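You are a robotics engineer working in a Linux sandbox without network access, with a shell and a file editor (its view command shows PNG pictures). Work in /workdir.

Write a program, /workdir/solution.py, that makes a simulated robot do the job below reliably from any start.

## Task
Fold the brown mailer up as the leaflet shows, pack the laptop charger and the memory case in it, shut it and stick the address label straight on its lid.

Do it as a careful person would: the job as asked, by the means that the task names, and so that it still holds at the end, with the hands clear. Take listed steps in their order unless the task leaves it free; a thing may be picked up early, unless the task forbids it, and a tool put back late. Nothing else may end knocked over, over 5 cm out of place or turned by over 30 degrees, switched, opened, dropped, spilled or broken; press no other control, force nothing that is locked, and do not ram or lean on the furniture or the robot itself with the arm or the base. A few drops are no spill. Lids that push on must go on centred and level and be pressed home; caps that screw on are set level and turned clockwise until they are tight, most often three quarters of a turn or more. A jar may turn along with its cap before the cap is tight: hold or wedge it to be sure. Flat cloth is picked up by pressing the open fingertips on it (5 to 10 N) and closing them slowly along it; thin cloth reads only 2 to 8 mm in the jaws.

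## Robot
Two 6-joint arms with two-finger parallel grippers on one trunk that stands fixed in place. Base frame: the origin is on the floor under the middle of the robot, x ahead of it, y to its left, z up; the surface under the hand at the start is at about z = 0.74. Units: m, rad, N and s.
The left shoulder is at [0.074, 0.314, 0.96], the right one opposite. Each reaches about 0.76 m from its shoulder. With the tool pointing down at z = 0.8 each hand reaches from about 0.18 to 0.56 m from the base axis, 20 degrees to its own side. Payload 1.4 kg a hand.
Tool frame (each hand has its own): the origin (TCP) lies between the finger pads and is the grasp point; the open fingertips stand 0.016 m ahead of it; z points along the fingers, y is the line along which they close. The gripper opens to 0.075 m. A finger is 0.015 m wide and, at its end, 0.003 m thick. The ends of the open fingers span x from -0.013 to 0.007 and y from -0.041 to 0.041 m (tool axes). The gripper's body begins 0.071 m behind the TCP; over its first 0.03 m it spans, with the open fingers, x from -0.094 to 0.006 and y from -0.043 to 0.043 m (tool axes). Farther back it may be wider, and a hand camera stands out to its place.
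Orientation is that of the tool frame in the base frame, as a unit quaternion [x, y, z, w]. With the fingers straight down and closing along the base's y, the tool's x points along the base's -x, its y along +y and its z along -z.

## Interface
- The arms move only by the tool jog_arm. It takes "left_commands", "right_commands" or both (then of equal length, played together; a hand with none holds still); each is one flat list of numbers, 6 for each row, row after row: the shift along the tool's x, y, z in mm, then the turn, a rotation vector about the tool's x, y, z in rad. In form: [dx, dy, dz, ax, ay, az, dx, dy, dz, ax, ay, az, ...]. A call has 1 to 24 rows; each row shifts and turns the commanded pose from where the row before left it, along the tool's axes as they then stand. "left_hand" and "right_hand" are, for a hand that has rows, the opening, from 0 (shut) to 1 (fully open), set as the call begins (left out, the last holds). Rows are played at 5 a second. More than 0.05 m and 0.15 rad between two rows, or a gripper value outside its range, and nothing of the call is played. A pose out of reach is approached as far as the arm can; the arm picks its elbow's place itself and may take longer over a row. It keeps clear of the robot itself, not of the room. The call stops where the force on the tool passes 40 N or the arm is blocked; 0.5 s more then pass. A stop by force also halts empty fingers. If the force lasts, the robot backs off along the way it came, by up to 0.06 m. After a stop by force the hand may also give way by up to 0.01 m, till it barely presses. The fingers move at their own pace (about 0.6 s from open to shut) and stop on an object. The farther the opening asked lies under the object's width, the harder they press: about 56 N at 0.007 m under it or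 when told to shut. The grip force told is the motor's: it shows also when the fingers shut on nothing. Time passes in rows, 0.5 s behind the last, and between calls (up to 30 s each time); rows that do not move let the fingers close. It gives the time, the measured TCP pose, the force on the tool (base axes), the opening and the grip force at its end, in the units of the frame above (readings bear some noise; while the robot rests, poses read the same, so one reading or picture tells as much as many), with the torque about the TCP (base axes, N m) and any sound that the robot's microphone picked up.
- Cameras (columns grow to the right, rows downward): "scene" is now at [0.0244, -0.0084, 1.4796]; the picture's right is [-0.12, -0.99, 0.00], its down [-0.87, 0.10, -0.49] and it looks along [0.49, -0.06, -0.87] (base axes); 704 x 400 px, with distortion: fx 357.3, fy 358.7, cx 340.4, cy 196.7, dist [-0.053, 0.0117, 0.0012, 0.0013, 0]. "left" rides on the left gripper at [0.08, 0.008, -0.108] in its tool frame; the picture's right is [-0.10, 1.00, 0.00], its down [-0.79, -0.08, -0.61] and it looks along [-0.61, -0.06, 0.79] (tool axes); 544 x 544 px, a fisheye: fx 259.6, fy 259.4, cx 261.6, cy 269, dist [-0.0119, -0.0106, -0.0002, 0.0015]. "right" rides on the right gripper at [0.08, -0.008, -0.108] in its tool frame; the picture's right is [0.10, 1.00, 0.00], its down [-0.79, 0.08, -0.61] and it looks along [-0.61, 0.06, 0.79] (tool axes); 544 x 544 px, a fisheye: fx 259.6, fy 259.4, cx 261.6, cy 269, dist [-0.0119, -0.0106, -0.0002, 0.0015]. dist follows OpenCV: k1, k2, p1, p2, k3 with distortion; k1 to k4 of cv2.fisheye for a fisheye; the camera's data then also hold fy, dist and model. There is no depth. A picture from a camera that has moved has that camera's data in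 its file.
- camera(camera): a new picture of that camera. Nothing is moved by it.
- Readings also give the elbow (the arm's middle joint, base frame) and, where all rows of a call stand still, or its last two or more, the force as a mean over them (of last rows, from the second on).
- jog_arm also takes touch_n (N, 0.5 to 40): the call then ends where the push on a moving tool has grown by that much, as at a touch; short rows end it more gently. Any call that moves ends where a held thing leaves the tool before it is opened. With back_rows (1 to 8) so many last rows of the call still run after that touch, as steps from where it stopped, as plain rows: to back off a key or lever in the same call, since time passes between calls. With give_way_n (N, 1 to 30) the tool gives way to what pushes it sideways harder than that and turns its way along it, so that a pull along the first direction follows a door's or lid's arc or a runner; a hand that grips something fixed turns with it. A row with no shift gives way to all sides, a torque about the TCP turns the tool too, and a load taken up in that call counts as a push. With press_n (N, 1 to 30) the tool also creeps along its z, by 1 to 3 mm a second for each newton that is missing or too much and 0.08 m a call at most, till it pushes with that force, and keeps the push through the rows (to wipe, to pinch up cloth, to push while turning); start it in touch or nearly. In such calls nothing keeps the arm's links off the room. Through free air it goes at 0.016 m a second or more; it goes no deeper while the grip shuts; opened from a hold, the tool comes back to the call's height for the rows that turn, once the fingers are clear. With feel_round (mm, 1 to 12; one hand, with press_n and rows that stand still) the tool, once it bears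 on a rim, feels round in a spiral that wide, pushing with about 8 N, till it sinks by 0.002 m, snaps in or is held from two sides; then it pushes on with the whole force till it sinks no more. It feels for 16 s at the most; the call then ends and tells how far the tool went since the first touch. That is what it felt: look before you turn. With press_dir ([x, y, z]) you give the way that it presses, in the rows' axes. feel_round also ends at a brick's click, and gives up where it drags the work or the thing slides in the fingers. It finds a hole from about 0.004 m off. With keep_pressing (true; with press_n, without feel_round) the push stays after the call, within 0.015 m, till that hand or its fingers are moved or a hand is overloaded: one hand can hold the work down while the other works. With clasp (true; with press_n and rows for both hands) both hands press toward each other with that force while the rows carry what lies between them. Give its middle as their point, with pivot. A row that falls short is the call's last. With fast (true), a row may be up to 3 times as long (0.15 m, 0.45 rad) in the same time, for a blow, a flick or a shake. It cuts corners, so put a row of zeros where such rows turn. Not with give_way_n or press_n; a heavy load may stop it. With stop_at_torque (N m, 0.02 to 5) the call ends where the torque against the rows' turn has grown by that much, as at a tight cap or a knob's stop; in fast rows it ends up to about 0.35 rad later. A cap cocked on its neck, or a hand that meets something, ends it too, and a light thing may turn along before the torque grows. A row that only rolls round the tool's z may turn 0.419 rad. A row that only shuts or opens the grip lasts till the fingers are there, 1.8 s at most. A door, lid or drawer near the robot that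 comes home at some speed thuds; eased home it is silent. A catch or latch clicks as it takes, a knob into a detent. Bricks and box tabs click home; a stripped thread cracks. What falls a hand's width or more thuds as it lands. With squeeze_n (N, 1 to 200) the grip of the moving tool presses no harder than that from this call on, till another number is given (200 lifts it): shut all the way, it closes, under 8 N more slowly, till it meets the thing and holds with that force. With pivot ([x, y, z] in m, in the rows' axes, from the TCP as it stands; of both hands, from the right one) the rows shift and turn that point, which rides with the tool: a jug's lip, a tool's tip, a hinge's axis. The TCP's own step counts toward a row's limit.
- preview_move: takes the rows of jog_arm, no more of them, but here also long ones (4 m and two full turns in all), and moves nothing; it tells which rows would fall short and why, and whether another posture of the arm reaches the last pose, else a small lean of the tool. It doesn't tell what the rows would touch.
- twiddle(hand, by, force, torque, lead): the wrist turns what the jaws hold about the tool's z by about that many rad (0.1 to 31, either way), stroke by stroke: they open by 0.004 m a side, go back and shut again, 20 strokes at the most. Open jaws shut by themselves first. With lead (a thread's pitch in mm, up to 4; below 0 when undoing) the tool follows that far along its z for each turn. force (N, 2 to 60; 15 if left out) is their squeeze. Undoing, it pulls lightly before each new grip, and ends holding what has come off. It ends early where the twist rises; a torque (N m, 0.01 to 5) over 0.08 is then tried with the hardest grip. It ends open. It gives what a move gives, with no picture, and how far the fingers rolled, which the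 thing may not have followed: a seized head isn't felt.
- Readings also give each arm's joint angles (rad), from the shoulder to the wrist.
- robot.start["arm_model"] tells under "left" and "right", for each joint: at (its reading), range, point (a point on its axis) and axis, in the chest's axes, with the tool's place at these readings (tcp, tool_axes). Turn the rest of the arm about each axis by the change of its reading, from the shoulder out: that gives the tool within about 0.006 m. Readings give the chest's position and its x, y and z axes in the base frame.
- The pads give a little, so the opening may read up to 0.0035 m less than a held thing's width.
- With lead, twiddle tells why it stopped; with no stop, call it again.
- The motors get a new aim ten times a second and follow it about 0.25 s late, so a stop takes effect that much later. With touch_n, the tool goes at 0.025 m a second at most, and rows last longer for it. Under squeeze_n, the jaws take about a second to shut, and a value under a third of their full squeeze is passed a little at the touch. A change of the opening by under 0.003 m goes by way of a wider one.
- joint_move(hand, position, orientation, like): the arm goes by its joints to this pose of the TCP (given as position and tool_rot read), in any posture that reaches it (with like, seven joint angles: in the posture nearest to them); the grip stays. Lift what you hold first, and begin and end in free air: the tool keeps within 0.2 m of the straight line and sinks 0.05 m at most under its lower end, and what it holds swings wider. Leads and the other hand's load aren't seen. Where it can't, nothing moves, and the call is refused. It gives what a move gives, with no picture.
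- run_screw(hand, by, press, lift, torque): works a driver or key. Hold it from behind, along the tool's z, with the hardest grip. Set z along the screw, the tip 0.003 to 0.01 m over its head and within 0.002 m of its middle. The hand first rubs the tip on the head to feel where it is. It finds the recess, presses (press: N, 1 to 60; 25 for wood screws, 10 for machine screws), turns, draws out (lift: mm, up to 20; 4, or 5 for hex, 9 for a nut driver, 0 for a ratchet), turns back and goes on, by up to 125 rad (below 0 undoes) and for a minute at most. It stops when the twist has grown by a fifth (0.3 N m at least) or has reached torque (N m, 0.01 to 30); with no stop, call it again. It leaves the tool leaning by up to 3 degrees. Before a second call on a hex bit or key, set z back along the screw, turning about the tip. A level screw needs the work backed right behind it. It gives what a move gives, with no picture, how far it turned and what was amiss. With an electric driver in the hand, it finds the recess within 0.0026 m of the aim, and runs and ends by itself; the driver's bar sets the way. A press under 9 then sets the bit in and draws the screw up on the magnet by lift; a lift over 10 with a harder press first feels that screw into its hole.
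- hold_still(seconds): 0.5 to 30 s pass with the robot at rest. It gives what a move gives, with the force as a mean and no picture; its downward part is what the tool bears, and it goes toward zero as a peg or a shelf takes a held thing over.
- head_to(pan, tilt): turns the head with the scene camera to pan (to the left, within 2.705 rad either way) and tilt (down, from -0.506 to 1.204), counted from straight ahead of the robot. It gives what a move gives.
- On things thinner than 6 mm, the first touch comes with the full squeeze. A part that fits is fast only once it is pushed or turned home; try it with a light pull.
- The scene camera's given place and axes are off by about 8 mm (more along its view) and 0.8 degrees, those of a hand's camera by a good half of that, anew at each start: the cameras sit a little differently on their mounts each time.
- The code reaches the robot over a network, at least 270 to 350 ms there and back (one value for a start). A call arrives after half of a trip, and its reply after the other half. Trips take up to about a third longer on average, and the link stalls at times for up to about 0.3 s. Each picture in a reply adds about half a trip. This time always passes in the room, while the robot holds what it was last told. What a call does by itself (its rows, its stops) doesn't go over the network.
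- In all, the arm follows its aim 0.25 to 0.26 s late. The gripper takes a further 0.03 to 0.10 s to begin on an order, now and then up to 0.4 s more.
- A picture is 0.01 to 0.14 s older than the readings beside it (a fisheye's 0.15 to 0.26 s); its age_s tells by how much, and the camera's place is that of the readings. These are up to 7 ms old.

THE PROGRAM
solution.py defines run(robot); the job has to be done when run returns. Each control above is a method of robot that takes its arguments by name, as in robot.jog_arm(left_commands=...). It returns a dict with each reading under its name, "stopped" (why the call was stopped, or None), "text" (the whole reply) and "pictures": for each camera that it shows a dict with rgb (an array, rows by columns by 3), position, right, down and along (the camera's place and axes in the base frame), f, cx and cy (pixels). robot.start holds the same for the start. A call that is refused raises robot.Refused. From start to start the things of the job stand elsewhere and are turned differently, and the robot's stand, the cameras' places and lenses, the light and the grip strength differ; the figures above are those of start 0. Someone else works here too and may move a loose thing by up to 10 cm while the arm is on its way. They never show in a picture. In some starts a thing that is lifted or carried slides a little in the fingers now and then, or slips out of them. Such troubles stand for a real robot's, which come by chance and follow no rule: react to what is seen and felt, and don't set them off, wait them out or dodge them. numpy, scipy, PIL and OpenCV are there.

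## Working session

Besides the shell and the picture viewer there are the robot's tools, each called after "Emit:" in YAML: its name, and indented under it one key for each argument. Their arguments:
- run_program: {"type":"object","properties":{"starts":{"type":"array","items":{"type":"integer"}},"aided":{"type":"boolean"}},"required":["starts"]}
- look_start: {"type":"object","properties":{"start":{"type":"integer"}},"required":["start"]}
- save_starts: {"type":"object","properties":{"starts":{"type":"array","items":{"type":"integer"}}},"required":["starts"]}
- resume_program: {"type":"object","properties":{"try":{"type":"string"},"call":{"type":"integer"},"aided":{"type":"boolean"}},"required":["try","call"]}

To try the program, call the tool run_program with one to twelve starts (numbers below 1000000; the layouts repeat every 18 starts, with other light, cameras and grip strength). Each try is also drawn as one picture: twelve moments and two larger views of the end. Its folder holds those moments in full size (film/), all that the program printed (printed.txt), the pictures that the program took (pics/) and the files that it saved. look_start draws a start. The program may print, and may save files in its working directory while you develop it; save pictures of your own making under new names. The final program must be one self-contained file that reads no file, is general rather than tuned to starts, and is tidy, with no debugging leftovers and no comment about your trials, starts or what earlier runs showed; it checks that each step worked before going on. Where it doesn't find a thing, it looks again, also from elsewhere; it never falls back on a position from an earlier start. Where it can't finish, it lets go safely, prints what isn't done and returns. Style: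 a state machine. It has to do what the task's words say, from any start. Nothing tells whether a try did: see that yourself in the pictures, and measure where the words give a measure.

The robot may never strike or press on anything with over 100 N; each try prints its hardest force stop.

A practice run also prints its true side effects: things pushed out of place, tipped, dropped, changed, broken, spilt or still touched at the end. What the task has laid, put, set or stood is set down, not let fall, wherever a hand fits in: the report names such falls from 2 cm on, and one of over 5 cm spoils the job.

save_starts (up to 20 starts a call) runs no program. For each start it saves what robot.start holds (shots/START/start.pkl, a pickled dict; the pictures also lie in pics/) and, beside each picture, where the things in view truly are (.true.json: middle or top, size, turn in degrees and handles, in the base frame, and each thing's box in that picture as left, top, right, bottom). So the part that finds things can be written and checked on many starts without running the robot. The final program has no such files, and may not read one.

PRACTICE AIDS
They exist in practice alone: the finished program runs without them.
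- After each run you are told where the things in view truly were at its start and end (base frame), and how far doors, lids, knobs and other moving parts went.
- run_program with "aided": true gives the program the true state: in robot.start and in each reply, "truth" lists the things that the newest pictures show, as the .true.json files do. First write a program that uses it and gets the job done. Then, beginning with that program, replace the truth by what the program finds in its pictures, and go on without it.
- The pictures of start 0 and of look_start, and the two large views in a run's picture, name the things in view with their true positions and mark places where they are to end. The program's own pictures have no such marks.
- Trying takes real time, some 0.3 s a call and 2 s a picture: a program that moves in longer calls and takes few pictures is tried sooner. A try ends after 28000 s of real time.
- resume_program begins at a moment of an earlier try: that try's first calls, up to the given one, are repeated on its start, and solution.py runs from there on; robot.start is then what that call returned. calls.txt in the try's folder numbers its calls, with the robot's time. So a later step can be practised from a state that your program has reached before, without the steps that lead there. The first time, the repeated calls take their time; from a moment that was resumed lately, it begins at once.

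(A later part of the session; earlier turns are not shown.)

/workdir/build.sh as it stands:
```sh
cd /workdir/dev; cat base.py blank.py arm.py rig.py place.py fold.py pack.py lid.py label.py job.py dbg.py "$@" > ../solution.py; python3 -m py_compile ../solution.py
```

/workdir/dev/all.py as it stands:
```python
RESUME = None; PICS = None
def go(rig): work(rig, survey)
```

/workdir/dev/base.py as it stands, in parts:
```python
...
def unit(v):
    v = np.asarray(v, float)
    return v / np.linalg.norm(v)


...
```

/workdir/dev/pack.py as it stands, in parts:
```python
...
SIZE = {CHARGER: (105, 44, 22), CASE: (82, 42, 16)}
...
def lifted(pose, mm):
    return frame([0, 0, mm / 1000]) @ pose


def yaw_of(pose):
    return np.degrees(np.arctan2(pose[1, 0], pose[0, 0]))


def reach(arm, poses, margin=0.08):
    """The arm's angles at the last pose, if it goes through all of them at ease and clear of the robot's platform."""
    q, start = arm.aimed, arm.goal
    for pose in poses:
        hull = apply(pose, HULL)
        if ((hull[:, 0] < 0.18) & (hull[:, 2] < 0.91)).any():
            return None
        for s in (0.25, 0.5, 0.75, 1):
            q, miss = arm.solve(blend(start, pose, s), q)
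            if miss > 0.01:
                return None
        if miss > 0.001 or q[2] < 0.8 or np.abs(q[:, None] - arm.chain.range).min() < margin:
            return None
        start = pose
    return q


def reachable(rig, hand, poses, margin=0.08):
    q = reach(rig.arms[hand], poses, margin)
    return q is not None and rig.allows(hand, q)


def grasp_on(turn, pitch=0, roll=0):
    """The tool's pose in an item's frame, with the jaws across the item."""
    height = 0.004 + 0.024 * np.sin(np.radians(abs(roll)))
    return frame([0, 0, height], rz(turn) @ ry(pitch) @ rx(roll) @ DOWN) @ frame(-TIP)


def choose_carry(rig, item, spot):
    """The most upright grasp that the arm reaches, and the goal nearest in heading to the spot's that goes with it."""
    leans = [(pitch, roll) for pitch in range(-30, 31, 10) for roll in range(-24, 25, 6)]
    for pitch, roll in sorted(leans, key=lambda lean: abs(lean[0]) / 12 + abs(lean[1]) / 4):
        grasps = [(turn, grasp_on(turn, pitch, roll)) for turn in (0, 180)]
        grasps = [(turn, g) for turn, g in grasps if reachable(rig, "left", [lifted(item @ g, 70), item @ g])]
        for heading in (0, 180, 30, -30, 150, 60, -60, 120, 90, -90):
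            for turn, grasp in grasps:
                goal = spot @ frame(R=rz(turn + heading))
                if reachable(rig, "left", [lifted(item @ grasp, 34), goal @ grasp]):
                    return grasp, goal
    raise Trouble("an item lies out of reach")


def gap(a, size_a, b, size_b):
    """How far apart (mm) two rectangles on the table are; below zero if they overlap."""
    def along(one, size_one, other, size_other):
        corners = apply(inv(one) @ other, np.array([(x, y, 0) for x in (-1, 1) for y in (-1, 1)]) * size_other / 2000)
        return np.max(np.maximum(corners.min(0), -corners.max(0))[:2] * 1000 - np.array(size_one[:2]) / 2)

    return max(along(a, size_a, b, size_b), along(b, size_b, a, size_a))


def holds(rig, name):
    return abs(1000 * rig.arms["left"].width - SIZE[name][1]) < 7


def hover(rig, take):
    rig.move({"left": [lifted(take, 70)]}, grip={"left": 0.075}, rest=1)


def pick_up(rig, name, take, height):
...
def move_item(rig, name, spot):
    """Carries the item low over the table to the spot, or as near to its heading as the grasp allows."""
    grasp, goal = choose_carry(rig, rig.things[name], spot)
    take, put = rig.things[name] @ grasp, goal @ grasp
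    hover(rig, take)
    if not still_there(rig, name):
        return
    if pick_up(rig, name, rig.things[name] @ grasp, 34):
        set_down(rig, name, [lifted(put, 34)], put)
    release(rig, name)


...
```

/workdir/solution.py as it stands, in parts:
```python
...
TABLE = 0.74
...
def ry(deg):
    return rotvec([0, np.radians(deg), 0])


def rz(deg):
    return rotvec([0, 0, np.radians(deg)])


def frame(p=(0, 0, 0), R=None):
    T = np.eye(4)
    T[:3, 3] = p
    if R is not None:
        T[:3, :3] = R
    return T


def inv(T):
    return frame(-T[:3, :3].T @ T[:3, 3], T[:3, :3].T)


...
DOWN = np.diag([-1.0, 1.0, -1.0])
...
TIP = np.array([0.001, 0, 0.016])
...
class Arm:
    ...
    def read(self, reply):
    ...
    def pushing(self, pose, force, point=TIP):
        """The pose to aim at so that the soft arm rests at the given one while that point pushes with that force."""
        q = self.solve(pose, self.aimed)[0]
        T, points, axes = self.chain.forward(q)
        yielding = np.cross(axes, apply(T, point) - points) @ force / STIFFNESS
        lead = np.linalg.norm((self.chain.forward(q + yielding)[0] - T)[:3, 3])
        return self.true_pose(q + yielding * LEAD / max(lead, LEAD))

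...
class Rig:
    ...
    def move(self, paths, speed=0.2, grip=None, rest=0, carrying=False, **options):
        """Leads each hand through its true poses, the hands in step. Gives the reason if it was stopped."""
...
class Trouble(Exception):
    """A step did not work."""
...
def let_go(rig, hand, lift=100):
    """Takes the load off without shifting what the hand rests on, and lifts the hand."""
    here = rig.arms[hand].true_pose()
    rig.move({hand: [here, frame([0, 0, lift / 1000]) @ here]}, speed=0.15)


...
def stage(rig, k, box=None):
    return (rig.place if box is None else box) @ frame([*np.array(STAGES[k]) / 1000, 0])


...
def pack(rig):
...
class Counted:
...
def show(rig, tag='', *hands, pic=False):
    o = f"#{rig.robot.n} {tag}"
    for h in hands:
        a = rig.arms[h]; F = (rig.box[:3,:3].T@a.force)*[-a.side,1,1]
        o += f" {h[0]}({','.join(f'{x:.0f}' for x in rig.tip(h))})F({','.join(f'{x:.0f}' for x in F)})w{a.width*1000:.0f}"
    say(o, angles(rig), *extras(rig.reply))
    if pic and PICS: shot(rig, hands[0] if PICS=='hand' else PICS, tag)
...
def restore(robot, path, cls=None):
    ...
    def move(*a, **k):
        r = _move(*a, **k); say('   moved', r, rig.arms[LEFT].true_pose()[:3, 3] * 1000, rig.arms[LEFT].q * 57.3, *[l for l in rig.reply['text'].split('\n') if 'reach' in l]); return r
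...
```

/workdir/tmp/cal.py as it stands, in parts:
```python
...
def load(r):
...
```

```bash
cd /workdir && ls runs/063_start9/ runs/063_start9/film | head -40; python3 - <<'E'
import json,glob
for s in range(18):
    T={}
    for f in glob.glob(f'/workdir/shots/{s}/pics/*.true.json'):
        d=json.load(open(f)); d=d if isinstance(d,list) else d.get('things',d)
        for t in d: T[t['name']]=t
    print(s,*[f"{n[:3]}({T[n]['centre'][0]*1000:.0f},{T[n]['centre'][1]*1000:.0f},{T[n]['yaw']:.0f})" if n in T else n[:3]+'?' for n in ('brown mailer','laptop charger','memory case','address label')])
E
```

```text
runs/063_start9/:
calls.txt
film
film.png
log.pkl
out.txt
pics
printed.txt
solution.py

runs/063_start9/film:
00_0s.png
01_11s.png
02_25s.png
03_40s.png
04_53s.png
05_68s.png
06_75s.png
07_86s.png
08_98s.png
09_111s.png
10_118s.png
11_129s.png
0 bro(357,85,-102) lap(408,353,-169) mem(593,279,-109) add(578,-356,-89)
1 bro(348,-62,-86) lap(444,371,-114) mem(437,191,-78) add(531,-383,-54)
2 bro(370,94,-96) lap(578,259,10) mem(338,434,150) add(473,-351,-107)
3 bro(324,-10,-95) lap(433,318,170) mem(579,231,-113) add(456,-393,-114)
4 bro(290,-79,-70) lap(298,228,104) mem(454,220,-92) add(382,-420,-112)
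5 bro(313,56,-111) lap(483,305,129) mem(296,442,133) add(527,-374,-65)
6 bro(330,11,-59) lap(321,405,-98) mem(512,415,-2) add(458,-285,-122)
7 bro(314,-120,-119) lap(405,260,109) mem(301,260,20) add(322,-479,-105)
8 bro(374,-97,-117) lap(419,242,-92) mem(614,98,-122) add(533,-454,-59)
9 bro(329,-32,-98) lap(198,213,-81) mem(336,338,-9) add(417,-379,-112)
10 bro(312,46,-92) lap(317,352,79) mem(615,363,-148) add(524,-251,-73)
11 bro(386,-82,-67) lap(465,315,36) mem(604,167,61) add(528,-433,-108)
12 bro(325,-125,-83) lap(367,224,43) mem(615,172,120) add(413,-418,-85)
13 bro(391,50,-77) lap(370,407,101) mem(533,315,-70) add(536,-323,-64)
14 bro(348,-74,-61) lap(400,309,65) mem(547,222,-37) add(453,-389,-107)
15 bro(346,-87,-104) lap(339,267,-154) mem(300,357,176) add(425,-426,-72)
16 bro(334,-23,-93) lap(292,352,-82) mem(493,331,-21) add(476,-287,-76)
17 bro(356,-60,-108) lap(618,205,-58) mem(370,271,-109) add(496,-390,-64)
```

View /workdir/runs/063_start9/film.png

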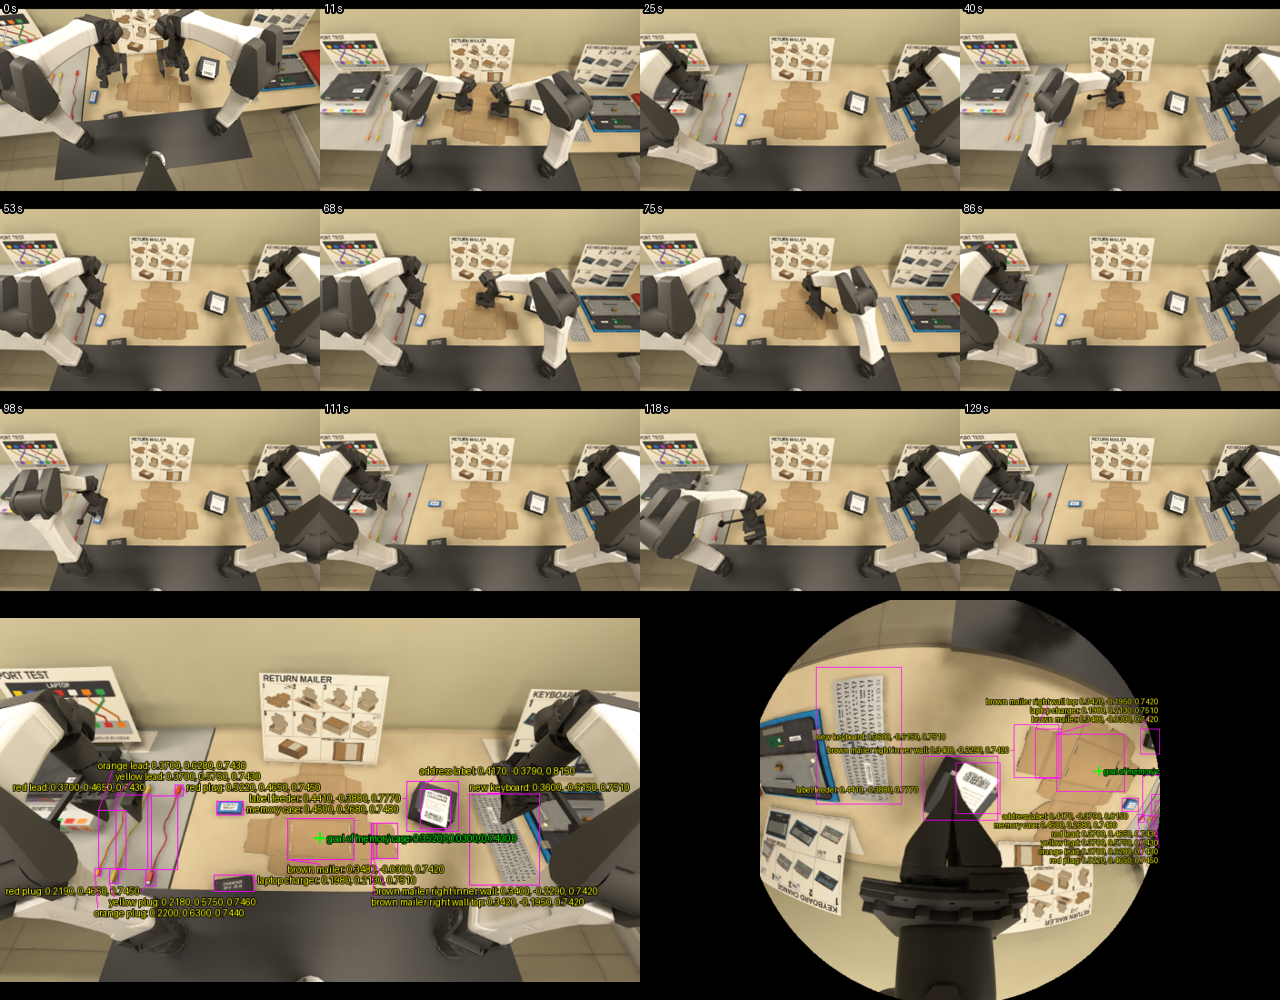

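```bash
cd /workdir && python3 - <<'E'
s=open('dev/pack.py').read()
s=s.replace("hull[:, 0] < 0.18)","hull[:, 0] < 0.19)")
s=s.replace("height = 0.004 + 0.024 * np.sin(np.radians(abs(roll)))","height = 0.004 + 0.018 * np.sin(np.radians(abs(roll)))")
s=s.replace("for roll in range(-24, 25, 6)]","for roll in range(-12, 13, 6)]")
s=s.replace("""                    return grasp, goal
    raise Trouble("an item lies out of reach")
""","""                    return grasp, goal
    return None, None


def draw_closer(rig, name):
    \"\"\"Slides an item that the jaws cannot get round towards the middle of the table, with the shut fingertips on its top.\"\"\"
    arm, top = rig.arms["left"], lifted(rig.things[name], SIZE[name][2])[:3, 3]
    way = np.array([np.sign(0.4 - top[0]), 0, 0])

    def pose(axes, along, z):
        return frame(top + (along * way + [0, 0, z]) / 1000, axes) @ frame(-TIP)

    for axes in (ry(30 * way[0]) @ rz(turn) @ DOWN for turn in (0, -90, -45, 45)):
        if reachable(rig, "left", [pose(axes, 50, 80), pose(axes, 5, 0)]):
            rig.move({"left": [pose(axes, 50, 80), pose(axes, 10, 25)]}, grip={"left": 0})
            rig.move({"left": [pose(axes, 5, z) for z in (14, 7, 2, -3)]}, speed=0.06)
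            rig.move({"left": [arm.pushing(pose(axes, along, 0), pull * way + [0, 0, -8]) for along, pull in ((5, 0), (10, 3), (70, 3))]}, speed=0.06, rest=2)
            show(rig, 'drawn', "left")
            return let_go(rig, "left", 80)
    raise Trouble(f"the {name} lies out of reach")
""")
s=s.replace("""    take, put = rig.things[name] @ grasp, goal @ grasp
""","""    if grasp is None:
        return draw_closer(rig, name)
    take, put = rig.things[name] @ grasp, goal @ grasp
""")
open('dev/pack.py','w').write(s)
E
./build.sh truth.py all.py; cat > tmp/t.py <<'E'
import sys,json,glob; sys.path.insert(0,'/workdir')
from solution import *
class R: start={}; Refused=Exception
import solution; solution.say=print
rig=restore(R,'/workdir/runs/061_start9/cp_lay_ready3.pkl')
rig.allows=lambda h,q: True
for s in range(18):
    T={}
    for f in glob.glob(f'/workdir/shots/{s}/pics/*.true.json'):
        d=json.load(open(f)); d=d if isinstance(d,list) else d.get('things',d)
        for t in d: T[t['name']]=t
    o=str(s)
    for n in SIZE:
        item=frame([*T[n]['centre'][:2],TABLE],rz(T[n]['yaw']))
        g,goal=choose_carry(rig,item,stage(rig,1))
        o+=f"  {n[:3]} {item[:2,3]*1000} "+('NONE' if g is None else f"z{g[:3,2]*57} hd{yaw_of(inv(stage(rig,1))@goal):.0f}")
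    print(o)
E
python3 tmp/t.py
```

```text
resumed 65 119.5 None 0.11950000000000001
0  lap [408. 353.] z[  0.   0. -57.] hd180  mem [593. 279.] z[ -9.9   0.  -56.1] hd0
1  lap [444. 371.] z[  0.   0. -57.] hd180  mem [437. 191.] z[  0.   0. -57.] hd0
2  lap [578. 259.] z[ 19.5   0.  -53.6] hd0  mem [338. 434.] z[  0.   0. -57.] hd180
3  lap [433. 318.] z[  0.   0. -57.] hd180  mem [579. 231.] z[  0.   0. -57.] hd0
4  lap [298. 228.] z[  0.   0. -57.] hd180  mem [454. 220.] z[  0.   0. -57.] hd0
5  lap [483. 305.] z[  0.   0. -57.] hd180  mem [296. 442.] z[  0.   0. -57.] hd180
6  lap [321. 405.] z[  0.   0. -57.] hd0  mem [512. 415.] z[  0.   0. -57.] hd0
7  lap [405. 260.] z[  0.   0. -57.] hd180  mem [301. 260.] z[  0.   0. -57.] hd0
8  lap [419. 242.] z[  0.   0. -57.] hd0  mem [614.  98.] NONE
9  lap [198. 213.] NONE  mem [336. 338.] z[  0.   0. -57.] hd0
10  lap [317. 352.] z[  0.   0. -57.] hd0  mem [615. 363.] z[-28.5   0.  -49.4] hd180
11  lap [465. 315.] z[  0.   0. -57.] hd0  mem [604. 167.] z[ -0.  -11.9 -55.8] hd180
12  lap [367. 224.] z[  0.   0. -57.] hd0  mem [615. 172.] z[-28.5   0.  -49.4] hd180
13  lap [370. 407.] z[  0.   0. -57.] hd180  mem [533. 315.] z[  0.   0. -57.] hd0
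14  lap [400. 309.] z[  0.   0. -57.] hd0  mem [547. 222.] z[  9.9   0.  -56.1] hd0
15  lap [339. 267.] z[  0.   0. -57.] hd180  mem [300. 357.] z[  0.   0. -57.] hd180
16  lap [292. 352.] z[  0.   0. -57.] hd0  mem [493. 331.] z[  0.   0. -57.] hd0
17  lap [618. 205.] z[ 28.5   0.  -49.4] hd0  mem [370. 271.] z[  0.   0. -57.] hd0
```

```bash
cd /workdir && python3 - <<'E'
s=open('dev/pack.py').read()
s=s.replace("way = np.array([np.sign(0.4 - top[0]), 0, 0])","way = unit([0.4 - top[0], 0.3 - top[1], 0])")
s=s.replace("ry(30 * way[0]) @ rz(turn)","ry(30 * np.sign(way[0])) @ rz(turn)")
open('dev/pack.py','w').write(s)
E
./build.sh truth.py all.py; cat dev/lid.py dev/label.py
```

```text
# ---------------------------------------------------------------- the lid
def on_lid(rise, s, x, depth=0.0):
    """The place s along the lid when it stands at that angle over the box, and so far off its inner face."""
    c, n = cs(rise)
    return np.array([x, 68 - s * c - depth * n, 64 + s * n - depth * c])


def on_wing(rise, angle, s, r, off=0.0):
    c, n = cs(angle)
    return on_lid(rise, s, 87.3 + r * c + off * n, r * n - off * c)


def on_flap(rise, angle, x, r, off=0.0):
    c, n = cs(angle)
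    return on_lid(rise, 119.7 + r * c + off * n, x, r * n - off * c)


def by_wall(rig, hand, z):
    return rig.at(hand, on_wall(-1, 58, 85, z, 0), rx(5) @ facing(0, 30))


def hold_wall(rig, hand, goal=None):
    """Pinches the front wall, slides the box to the goal and presses it to the table."""
    rig.move({hand: [by_wall(rig, hand, z) for z in (115, 75, 44)]}, grip={hand: 0.036}, speed=0.15)
    rig.move({hand: [by_wall(rig, hand, 44)]}, grip={hand: 0}, rest=2)
    if goal is not None:
        rig.box = goal
        rig.move({hand: [by_wall(rig, hand, 44)]}, speed=0.05)
    bear_down(rig, hand, 12)
    show(rig, 'wall held', hand)


def release_wall(rig, hand):
    rig.move({hand: [rig.arms[hand].true_pose()]})
    rig.move({hand: [rig.arms[hand].true_pose()]}, grip={hand: 0.03}, rest=1)
    rig.move({hand: [by_wall(rig, hand, 80), by_wall(rig, hand, 115), stand_by(rig, hand)]})


def bend_wing(rig, hand, start=0):
    def pose(angle, r=24, s=72):
        return rig.at(hand, on_wing(96, angle, s, r), rx(-6) @ rz(-angle) @ facing(0, 45))

    rig.move({hand: [pose(start, 105, 140), pose(start, 60, 108), pose(start)]}, grip={hand: 0.075})
    rig.move({hand: [pose(start)]}, grip={hand: 0}, rest=3)
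    show(rig, 'wing held', hand, pic=True)
    rig.move({hand: [pose(a) for a in np.linspace(start, 108, 10)]}, speed=0.1)
    show(rig, 'wing bent', hand, pic=True)
    rig.move({hand: [pose(a) for a in (95, 80, 65, 52)]}, speed=0.1)
    rig.move({hand: [pose(52)]}, grip={hand: 0.04}, rest=1)
    rig.move({hand: [pose(52, 60, 108), pose(45, 95, 130)]})
    show(rig, 'wing done', hand)


def bend_flap(rig, hand):
    def pose(rise, angle, r=28):
        return rig.at(hand, on_flap(rise, angle, 50 + 0.8 * (r - 28), r), rx(90 - rise + angle) @ facing(0, 48))

    rig.move({hand: [rig.at(hand, (170, 0, 260), facing(0, 40)), pose(96, 0, 85), pose(96, 0)]}, grip={hand: 0.075})
    rig.move({hand: [pose(96, 0)]}, grip={hand: 0}, rest=3)
    show(rig, 'flap held', hand, pic=True)
    rig.move({hand: [pose(96 + a / 8, a) for a in np.linspace(0, 112, 10)]}, speed=0.1)
    show(rig, 'flap bent', hand, pic=True)
    rig.move({hand: [pose(105, a) for a in (100, 85, 70, 56)]}, speed=0.1)
    rig.move({hand: [pose(105, 56)]}, grip={hand: 0.04}, rest=1)
    rig.move({hand: [pose(105, 56, 85), stand_by(rig, hand)]})
    show(rig, 'flap done', hand)


def flatten_wing(rig, hand):
    """With one finger behind the lid, the other sweeps the wing in; pinched flat, it springs back to stand square."""
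    def pose(tip, width, force=0.0):
        return rig.at(hand, tip, rx(-6) @ facing(0, 65), width / 2, (-force, 0, 0))

    rise = rig.rise

    def step(angle, width, force=0.0, r=38):
        rig.move({hand: [pose(on_wing(rise, angle, 72, r, 3), width, force)]}, grip={hand: width / 1000}, speed=0.08)

    rig.move({hand: [pose(on_lid(rise, 100, 190, 26), 56), pose(on_lid(rise, 72, 150, 22), 56)]}, grip={hand: 0.056})
    show(rig, 'beside', hand, pic=True)
    step(55, 56, 0, 28)
    step(85, 56, 3, 32)
    show(rig, 'square', hand)
    for angle, width, force in ((110, 56, 4.5), (128, 46, 4.5), (145, 30, 3.5), (160, 17, 2)):
        step(angle, width, force)
    rig.move({hand: [pose(on_lid(rise, 72, 52, 0), 0)]}, grip={hand: 0}, rest=4)
    show(rig, 'flat', hand, pic=True)
    for angle, width in ((150, 28), (120, 48)):
        step(angle, width)
    rig.move({hand: [pose(on_lid(rise, 72, 110, 36), 56), pose(on_lid(rise, 100, 190, 36), 56), stand_by(rig, hand)]}, grip={hand: 0.056}, speed=0.15)
    show(rig, 'flattened', hand, pic=True)


def hold_rim(rig, hand):
    """Both fingertips press on the top of a side wall, with the whole hand clear of the lid's way."""
    def pose(z, push=None):
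        return rig.at(hand, (98, -8, z), facing(0, 56), push=push, point=CORNER)

    rig.move({hand: [pose(100)]}, grip={hand: 0.07})
    rig.move({hand: [pose(z) for z in (78, 72, 68, 65, 63)]}, speed=0.1)
    show(rig, 'rim', hand, pic=True)
    bear_down(rig, hand, 18)
    show(rig, 'rim held', hand, pic=True)


def bend_lid(rig, hand):
    """Creases the lid's hinge, so that the lid leans over the box by itself."""
    def pose(rise, s=104, force=0.0):
        return rig.at(hand, on_lid(rise, s, -10, -6), facing(0, 38, 0), push=force * (on_lid(rise, 0, 0, 1) - on_lid(rise, 0, 0)))

    rig.move({hand: [rig.at(hand, (150, 20, 260), facing(0, 38)), pose(100, 190), pose(114, 150), pose(116)]}, grip={hand: 0})
    show(rig, 'behind', hand, pic=True)
    rig.move({hand: [pose(a, force=(100 - a) / 40) for a in (100, 85, 70)]}, speed=0.08)
    show(rig, 'lid 70', hand, OTHER[hand])
    rig.move({hand: [pose(a, force=(100 - a) / 40) for a in (55, 40, 28)]}, speed=0.08)
    show(rig, 'lid bent', hand, OTHER[hand], pic=True)
    rig.move({hand: [pose(a) for a in (45, 60, 75, 88)] + [pose(85, 170)]}, speed=0.15)
    show(rig, 'lid done', hand, pic=True)


def tuck_flap(rig, hand):
    """One fingertip bends the flap in behind the front wall while the other bears the lid down."""
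    def fingers(rise, angle):
        """The tips' places on the flap and on the lid, whose hinge has come forward with the back wall."""
        return on_flap(rise, angle, -15, 42, 1.5) - [0, 7, 0], on_lid(rise, 70, -15, -1.5) - [0, 7, 0]

    def on_flap_alone(rise, angle, force=0.0, lift=0):
        return rig.at(hand, fingers(rise, angle)[0] + [0, 0, lift], facing(0, 30), 35, (0, 0, -force), CORNER)

    def astride(rise, angle):
        front, rear = fingers(rise, angle)
        width, lean = np.linalg.norm(rear - front), np.degrees(np.arctan2(*(rear - front)[[2, 1]]))
        rig.follow(hand, rig.at(hand, front, rx(lean) @ facing(0, 30), width / 2, point=CORNER), grip={hand: width / 1000}, speed=0.06)
        show(rig, f'{rise} {angle} {front} {rig.tip(hand, width / 2, CORNER)}', hand)

    def on_top(rise, lean, force):
        return rig.at(hand, fingers(rise, 0)[1], rx(lean) @ facing(0, 30), -37.5, (0, 0, -force), CORNER)

    rig.move({hand: [on_flap_alone(rig.rise, 50, lift=40)]}, grip={hand: 0.07})
    show(rig, 'above', hand, pic=True)
    rig.move({hand: [on_flap_alone(*step) for step in ((rig.rise, 50), (58, 55, 0.5), (48, 64, 1.0))]}, speed=0.08)
    show(rig, 'lowered', hand)
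    for step in ((45, 80), (43, 94), (42, 107), (41, 109), (39, 109), (31, 107), (24, 106)):
        astride(*step)
    rig.move({hand: [on_top(19, 12, 2.5)]}, grip={hand: 0.066}, speed=0.06)
    show(rig, 'eased', hand, pic=True)
    rig.move({hand: [on_top(15, 3, 3), on_top(8, 0, 4)]}, grip={hand: 0.075}, speed=0.06)
    show(rig, 'down', hand, pic=True)
    rig.move({hand: [on_top(0, 0, 8)]}, speed=0.06, rest=5)
    show(rig, 'shut', hand, pic=True)
    let_go(rig, hand, 60)
    show(rig, 'off', hand, pic=True)


# ---------------------------------------------------------------- the label
LABEL = (76, 114)
PINCH = 13      # so much of the label's end is between the fingers


def push_box(rig, goal):
    """Two fingertips on the front wall slide the shut box to the goal."""
    start = rig.box

    def poses(box, y, z):
        rig.box = box
        return {h: rig.at(h, (78, y, z), facing(0, 30)) for h in HANDS}

    def go(steps, **options):
        rig.move({h: [step[h] for step in steps] for h in HANDS}, **options)

    go([poses(start, -88, 110), poses(start, -88, 30)], grip=dict.fromkeys(HANDS, 0))
    go([poses(blend(start, goal, s), -71, 30) for s in np.linspace(0, 1, 4)], speed=0.06)
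    go([poses(goal, -88, 30), poses(goal, -88, 110), {h: stand_by(rig, h) for h in HANDS}])


def by_end(base, y, z, camera, pitch):
    """The pose with the fingertips at that place on a frame's y axis, pointing along it and down by the pitch."""
    return base @ frame([0, y / 1000, z / 1000], facing(camera, 0, 90 - pitch)) @ frame(-TIP)


def take_label(rig, label, camera, pitch=42):
    hand, grasp = "right", PINCH - LABEL[1] / 2
    rig.move({hand: [by_end(label, grasp - 25, 60, camera, pitch)]}, grip={hand: 0.03})
    rig.move({hand: [by_end(label, grasp - 25, 1, camera, pitch)]}, speed=0.1)
    rig.move({hand: [by_end(label, grasp, 1, camera, pitch)]}, speed=0.05)
    show(rig, 'at label', hand, pic=True)
    rig.move({hand: [by_end(label, grasp, 1, camera, pitch)]}, grip={hand: 0}, rest=3)
    show(rig, 'pinched', hand, pic=True)
    rig.move({hand: [by_end(label, grasp + 39, 95, camera, pitch)]}, speed=0.04, carrying=True)
    show(rig, 'peeled', hand, pic=True); lab(rig)


LID_TOP = 64
SPOT = 18       # the leaflet has the label this far right of the lid's middle


def lay_label(rig, camera, pitch=30, free=108):
    """Sets the far end down at the hinge and swings the held end down onto the lid."""
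    hand, lane = "right", rig.box @ frame([SPOT / 1000, 0, 0])

    def pose(slope, lift=0):
        c, n = cs(slope)
        return by_end(lane, 57 - free * c, LID_TOP + free * n + lift, camera, pitch)

    rig.move({hand: [pose(pitch + 12, 30), pose(pitch + 12, 8)]}, carrying=True)
    show(rig, 'above', hand, pic=True); lab(rig)
    rig.move({hand: [pose(pitch + 12, -3)]}, speed=0.03, carrying=True)
    show(rig, 'touch', hand, pic=True); lab(rig)
    rig.move({hand: [pose(a, -2) for a in np.linspace(pitch + 12, 4.5, 6)]}, speed=0.05, carrying=True)
    show(rig, 'laid', hand, pic=True); lab(rig)


def free_label(rig, camera, pitch=30):
    """One hand pins the label down while the other opens and peels its finger off the glue."""
    lane = rig.box @ frame([SPOT / 1000, 0, 0])

    def pin(y, z, force=0):
        return rig.at("left", (-SPOT, y, LID_TOP + z), facing(0, 35), push=(0, 0, -force), point=CORNER)

    rig.move({"left": [pin(30, 40)]}, grip={"left": 0})
    rig.move({"left": [pin(30, 8), pin(30, 0), pin(30, 0, 5)]}, speed=0.06)
    rig.move({"left": [pin(30, 6), pin(-10, 8), pin(-10, 0), pin(-10, 0, 6)]}, speed=0.06)
    show(rig, 'pinned', "left", pic=True); lab(rig)
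    rig.move({"right": [by_end(lane, -49, LID_TOP + 10, camera, pitch)]}, grip={"right": 0.008}, rest=2)
    show(rig, 'opened', "right", pic=True); lab(rig)
    rig.move({"right": [by_end(lane, -60, LID_TOP + 12, camera, pitch), by_end(lane, -80, LID_TOP + 16, camera, pitch)]}, speed=0.03)
    show(rig, 'drawn', "right", pic=True); lab(rig)
    rig.move({"right": [by_end(lane, -80, LID_TOP + 60, camera, pitch), stand_by(rig, "right")]})
    let_go(rig, "left", 40)
    rig.move({"left": [stand_by(rig, "left")]})


def rub_label(rig, label):
    """Lane by lane, the fingertips press on the label's middle and spread to its edges."""
    hand, spot = "right", inv(rig.box) @ label

    def pose(y, z, force=0):
        tip = 1000 * apply(spot, [0, y / 1000, 0])
        return rig.at(hand, (tip[0], tip[1], LID_TOP + z), rz(yaw_of(spot)) @ facing(-90, 0, 22), push=(0, 0, -force), point=CORNER)

    rig.move({hand: [pose(0, 60)]}, grip={hand: 0})
    for y in (0, 13, 26, 39, 51, -13, -26, -39, -51):
        rig.move({hand: [pose(y, 10), pose(y, 10), pose(y, 10), pose(y, 3), pose(y, -1), pose(y, -1, 6)]}, grip={hand: 0.004}, speed=0.1)
        rig.move({hand: [pose(y, -1, 6)] * 5 + [pose(y, 0), pose(y, 10)]}, grip={hand: 0.068}, speed=0.1)
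    rig.move({hand: [pose(0, 60), stand_by(rig, hand)]})
```

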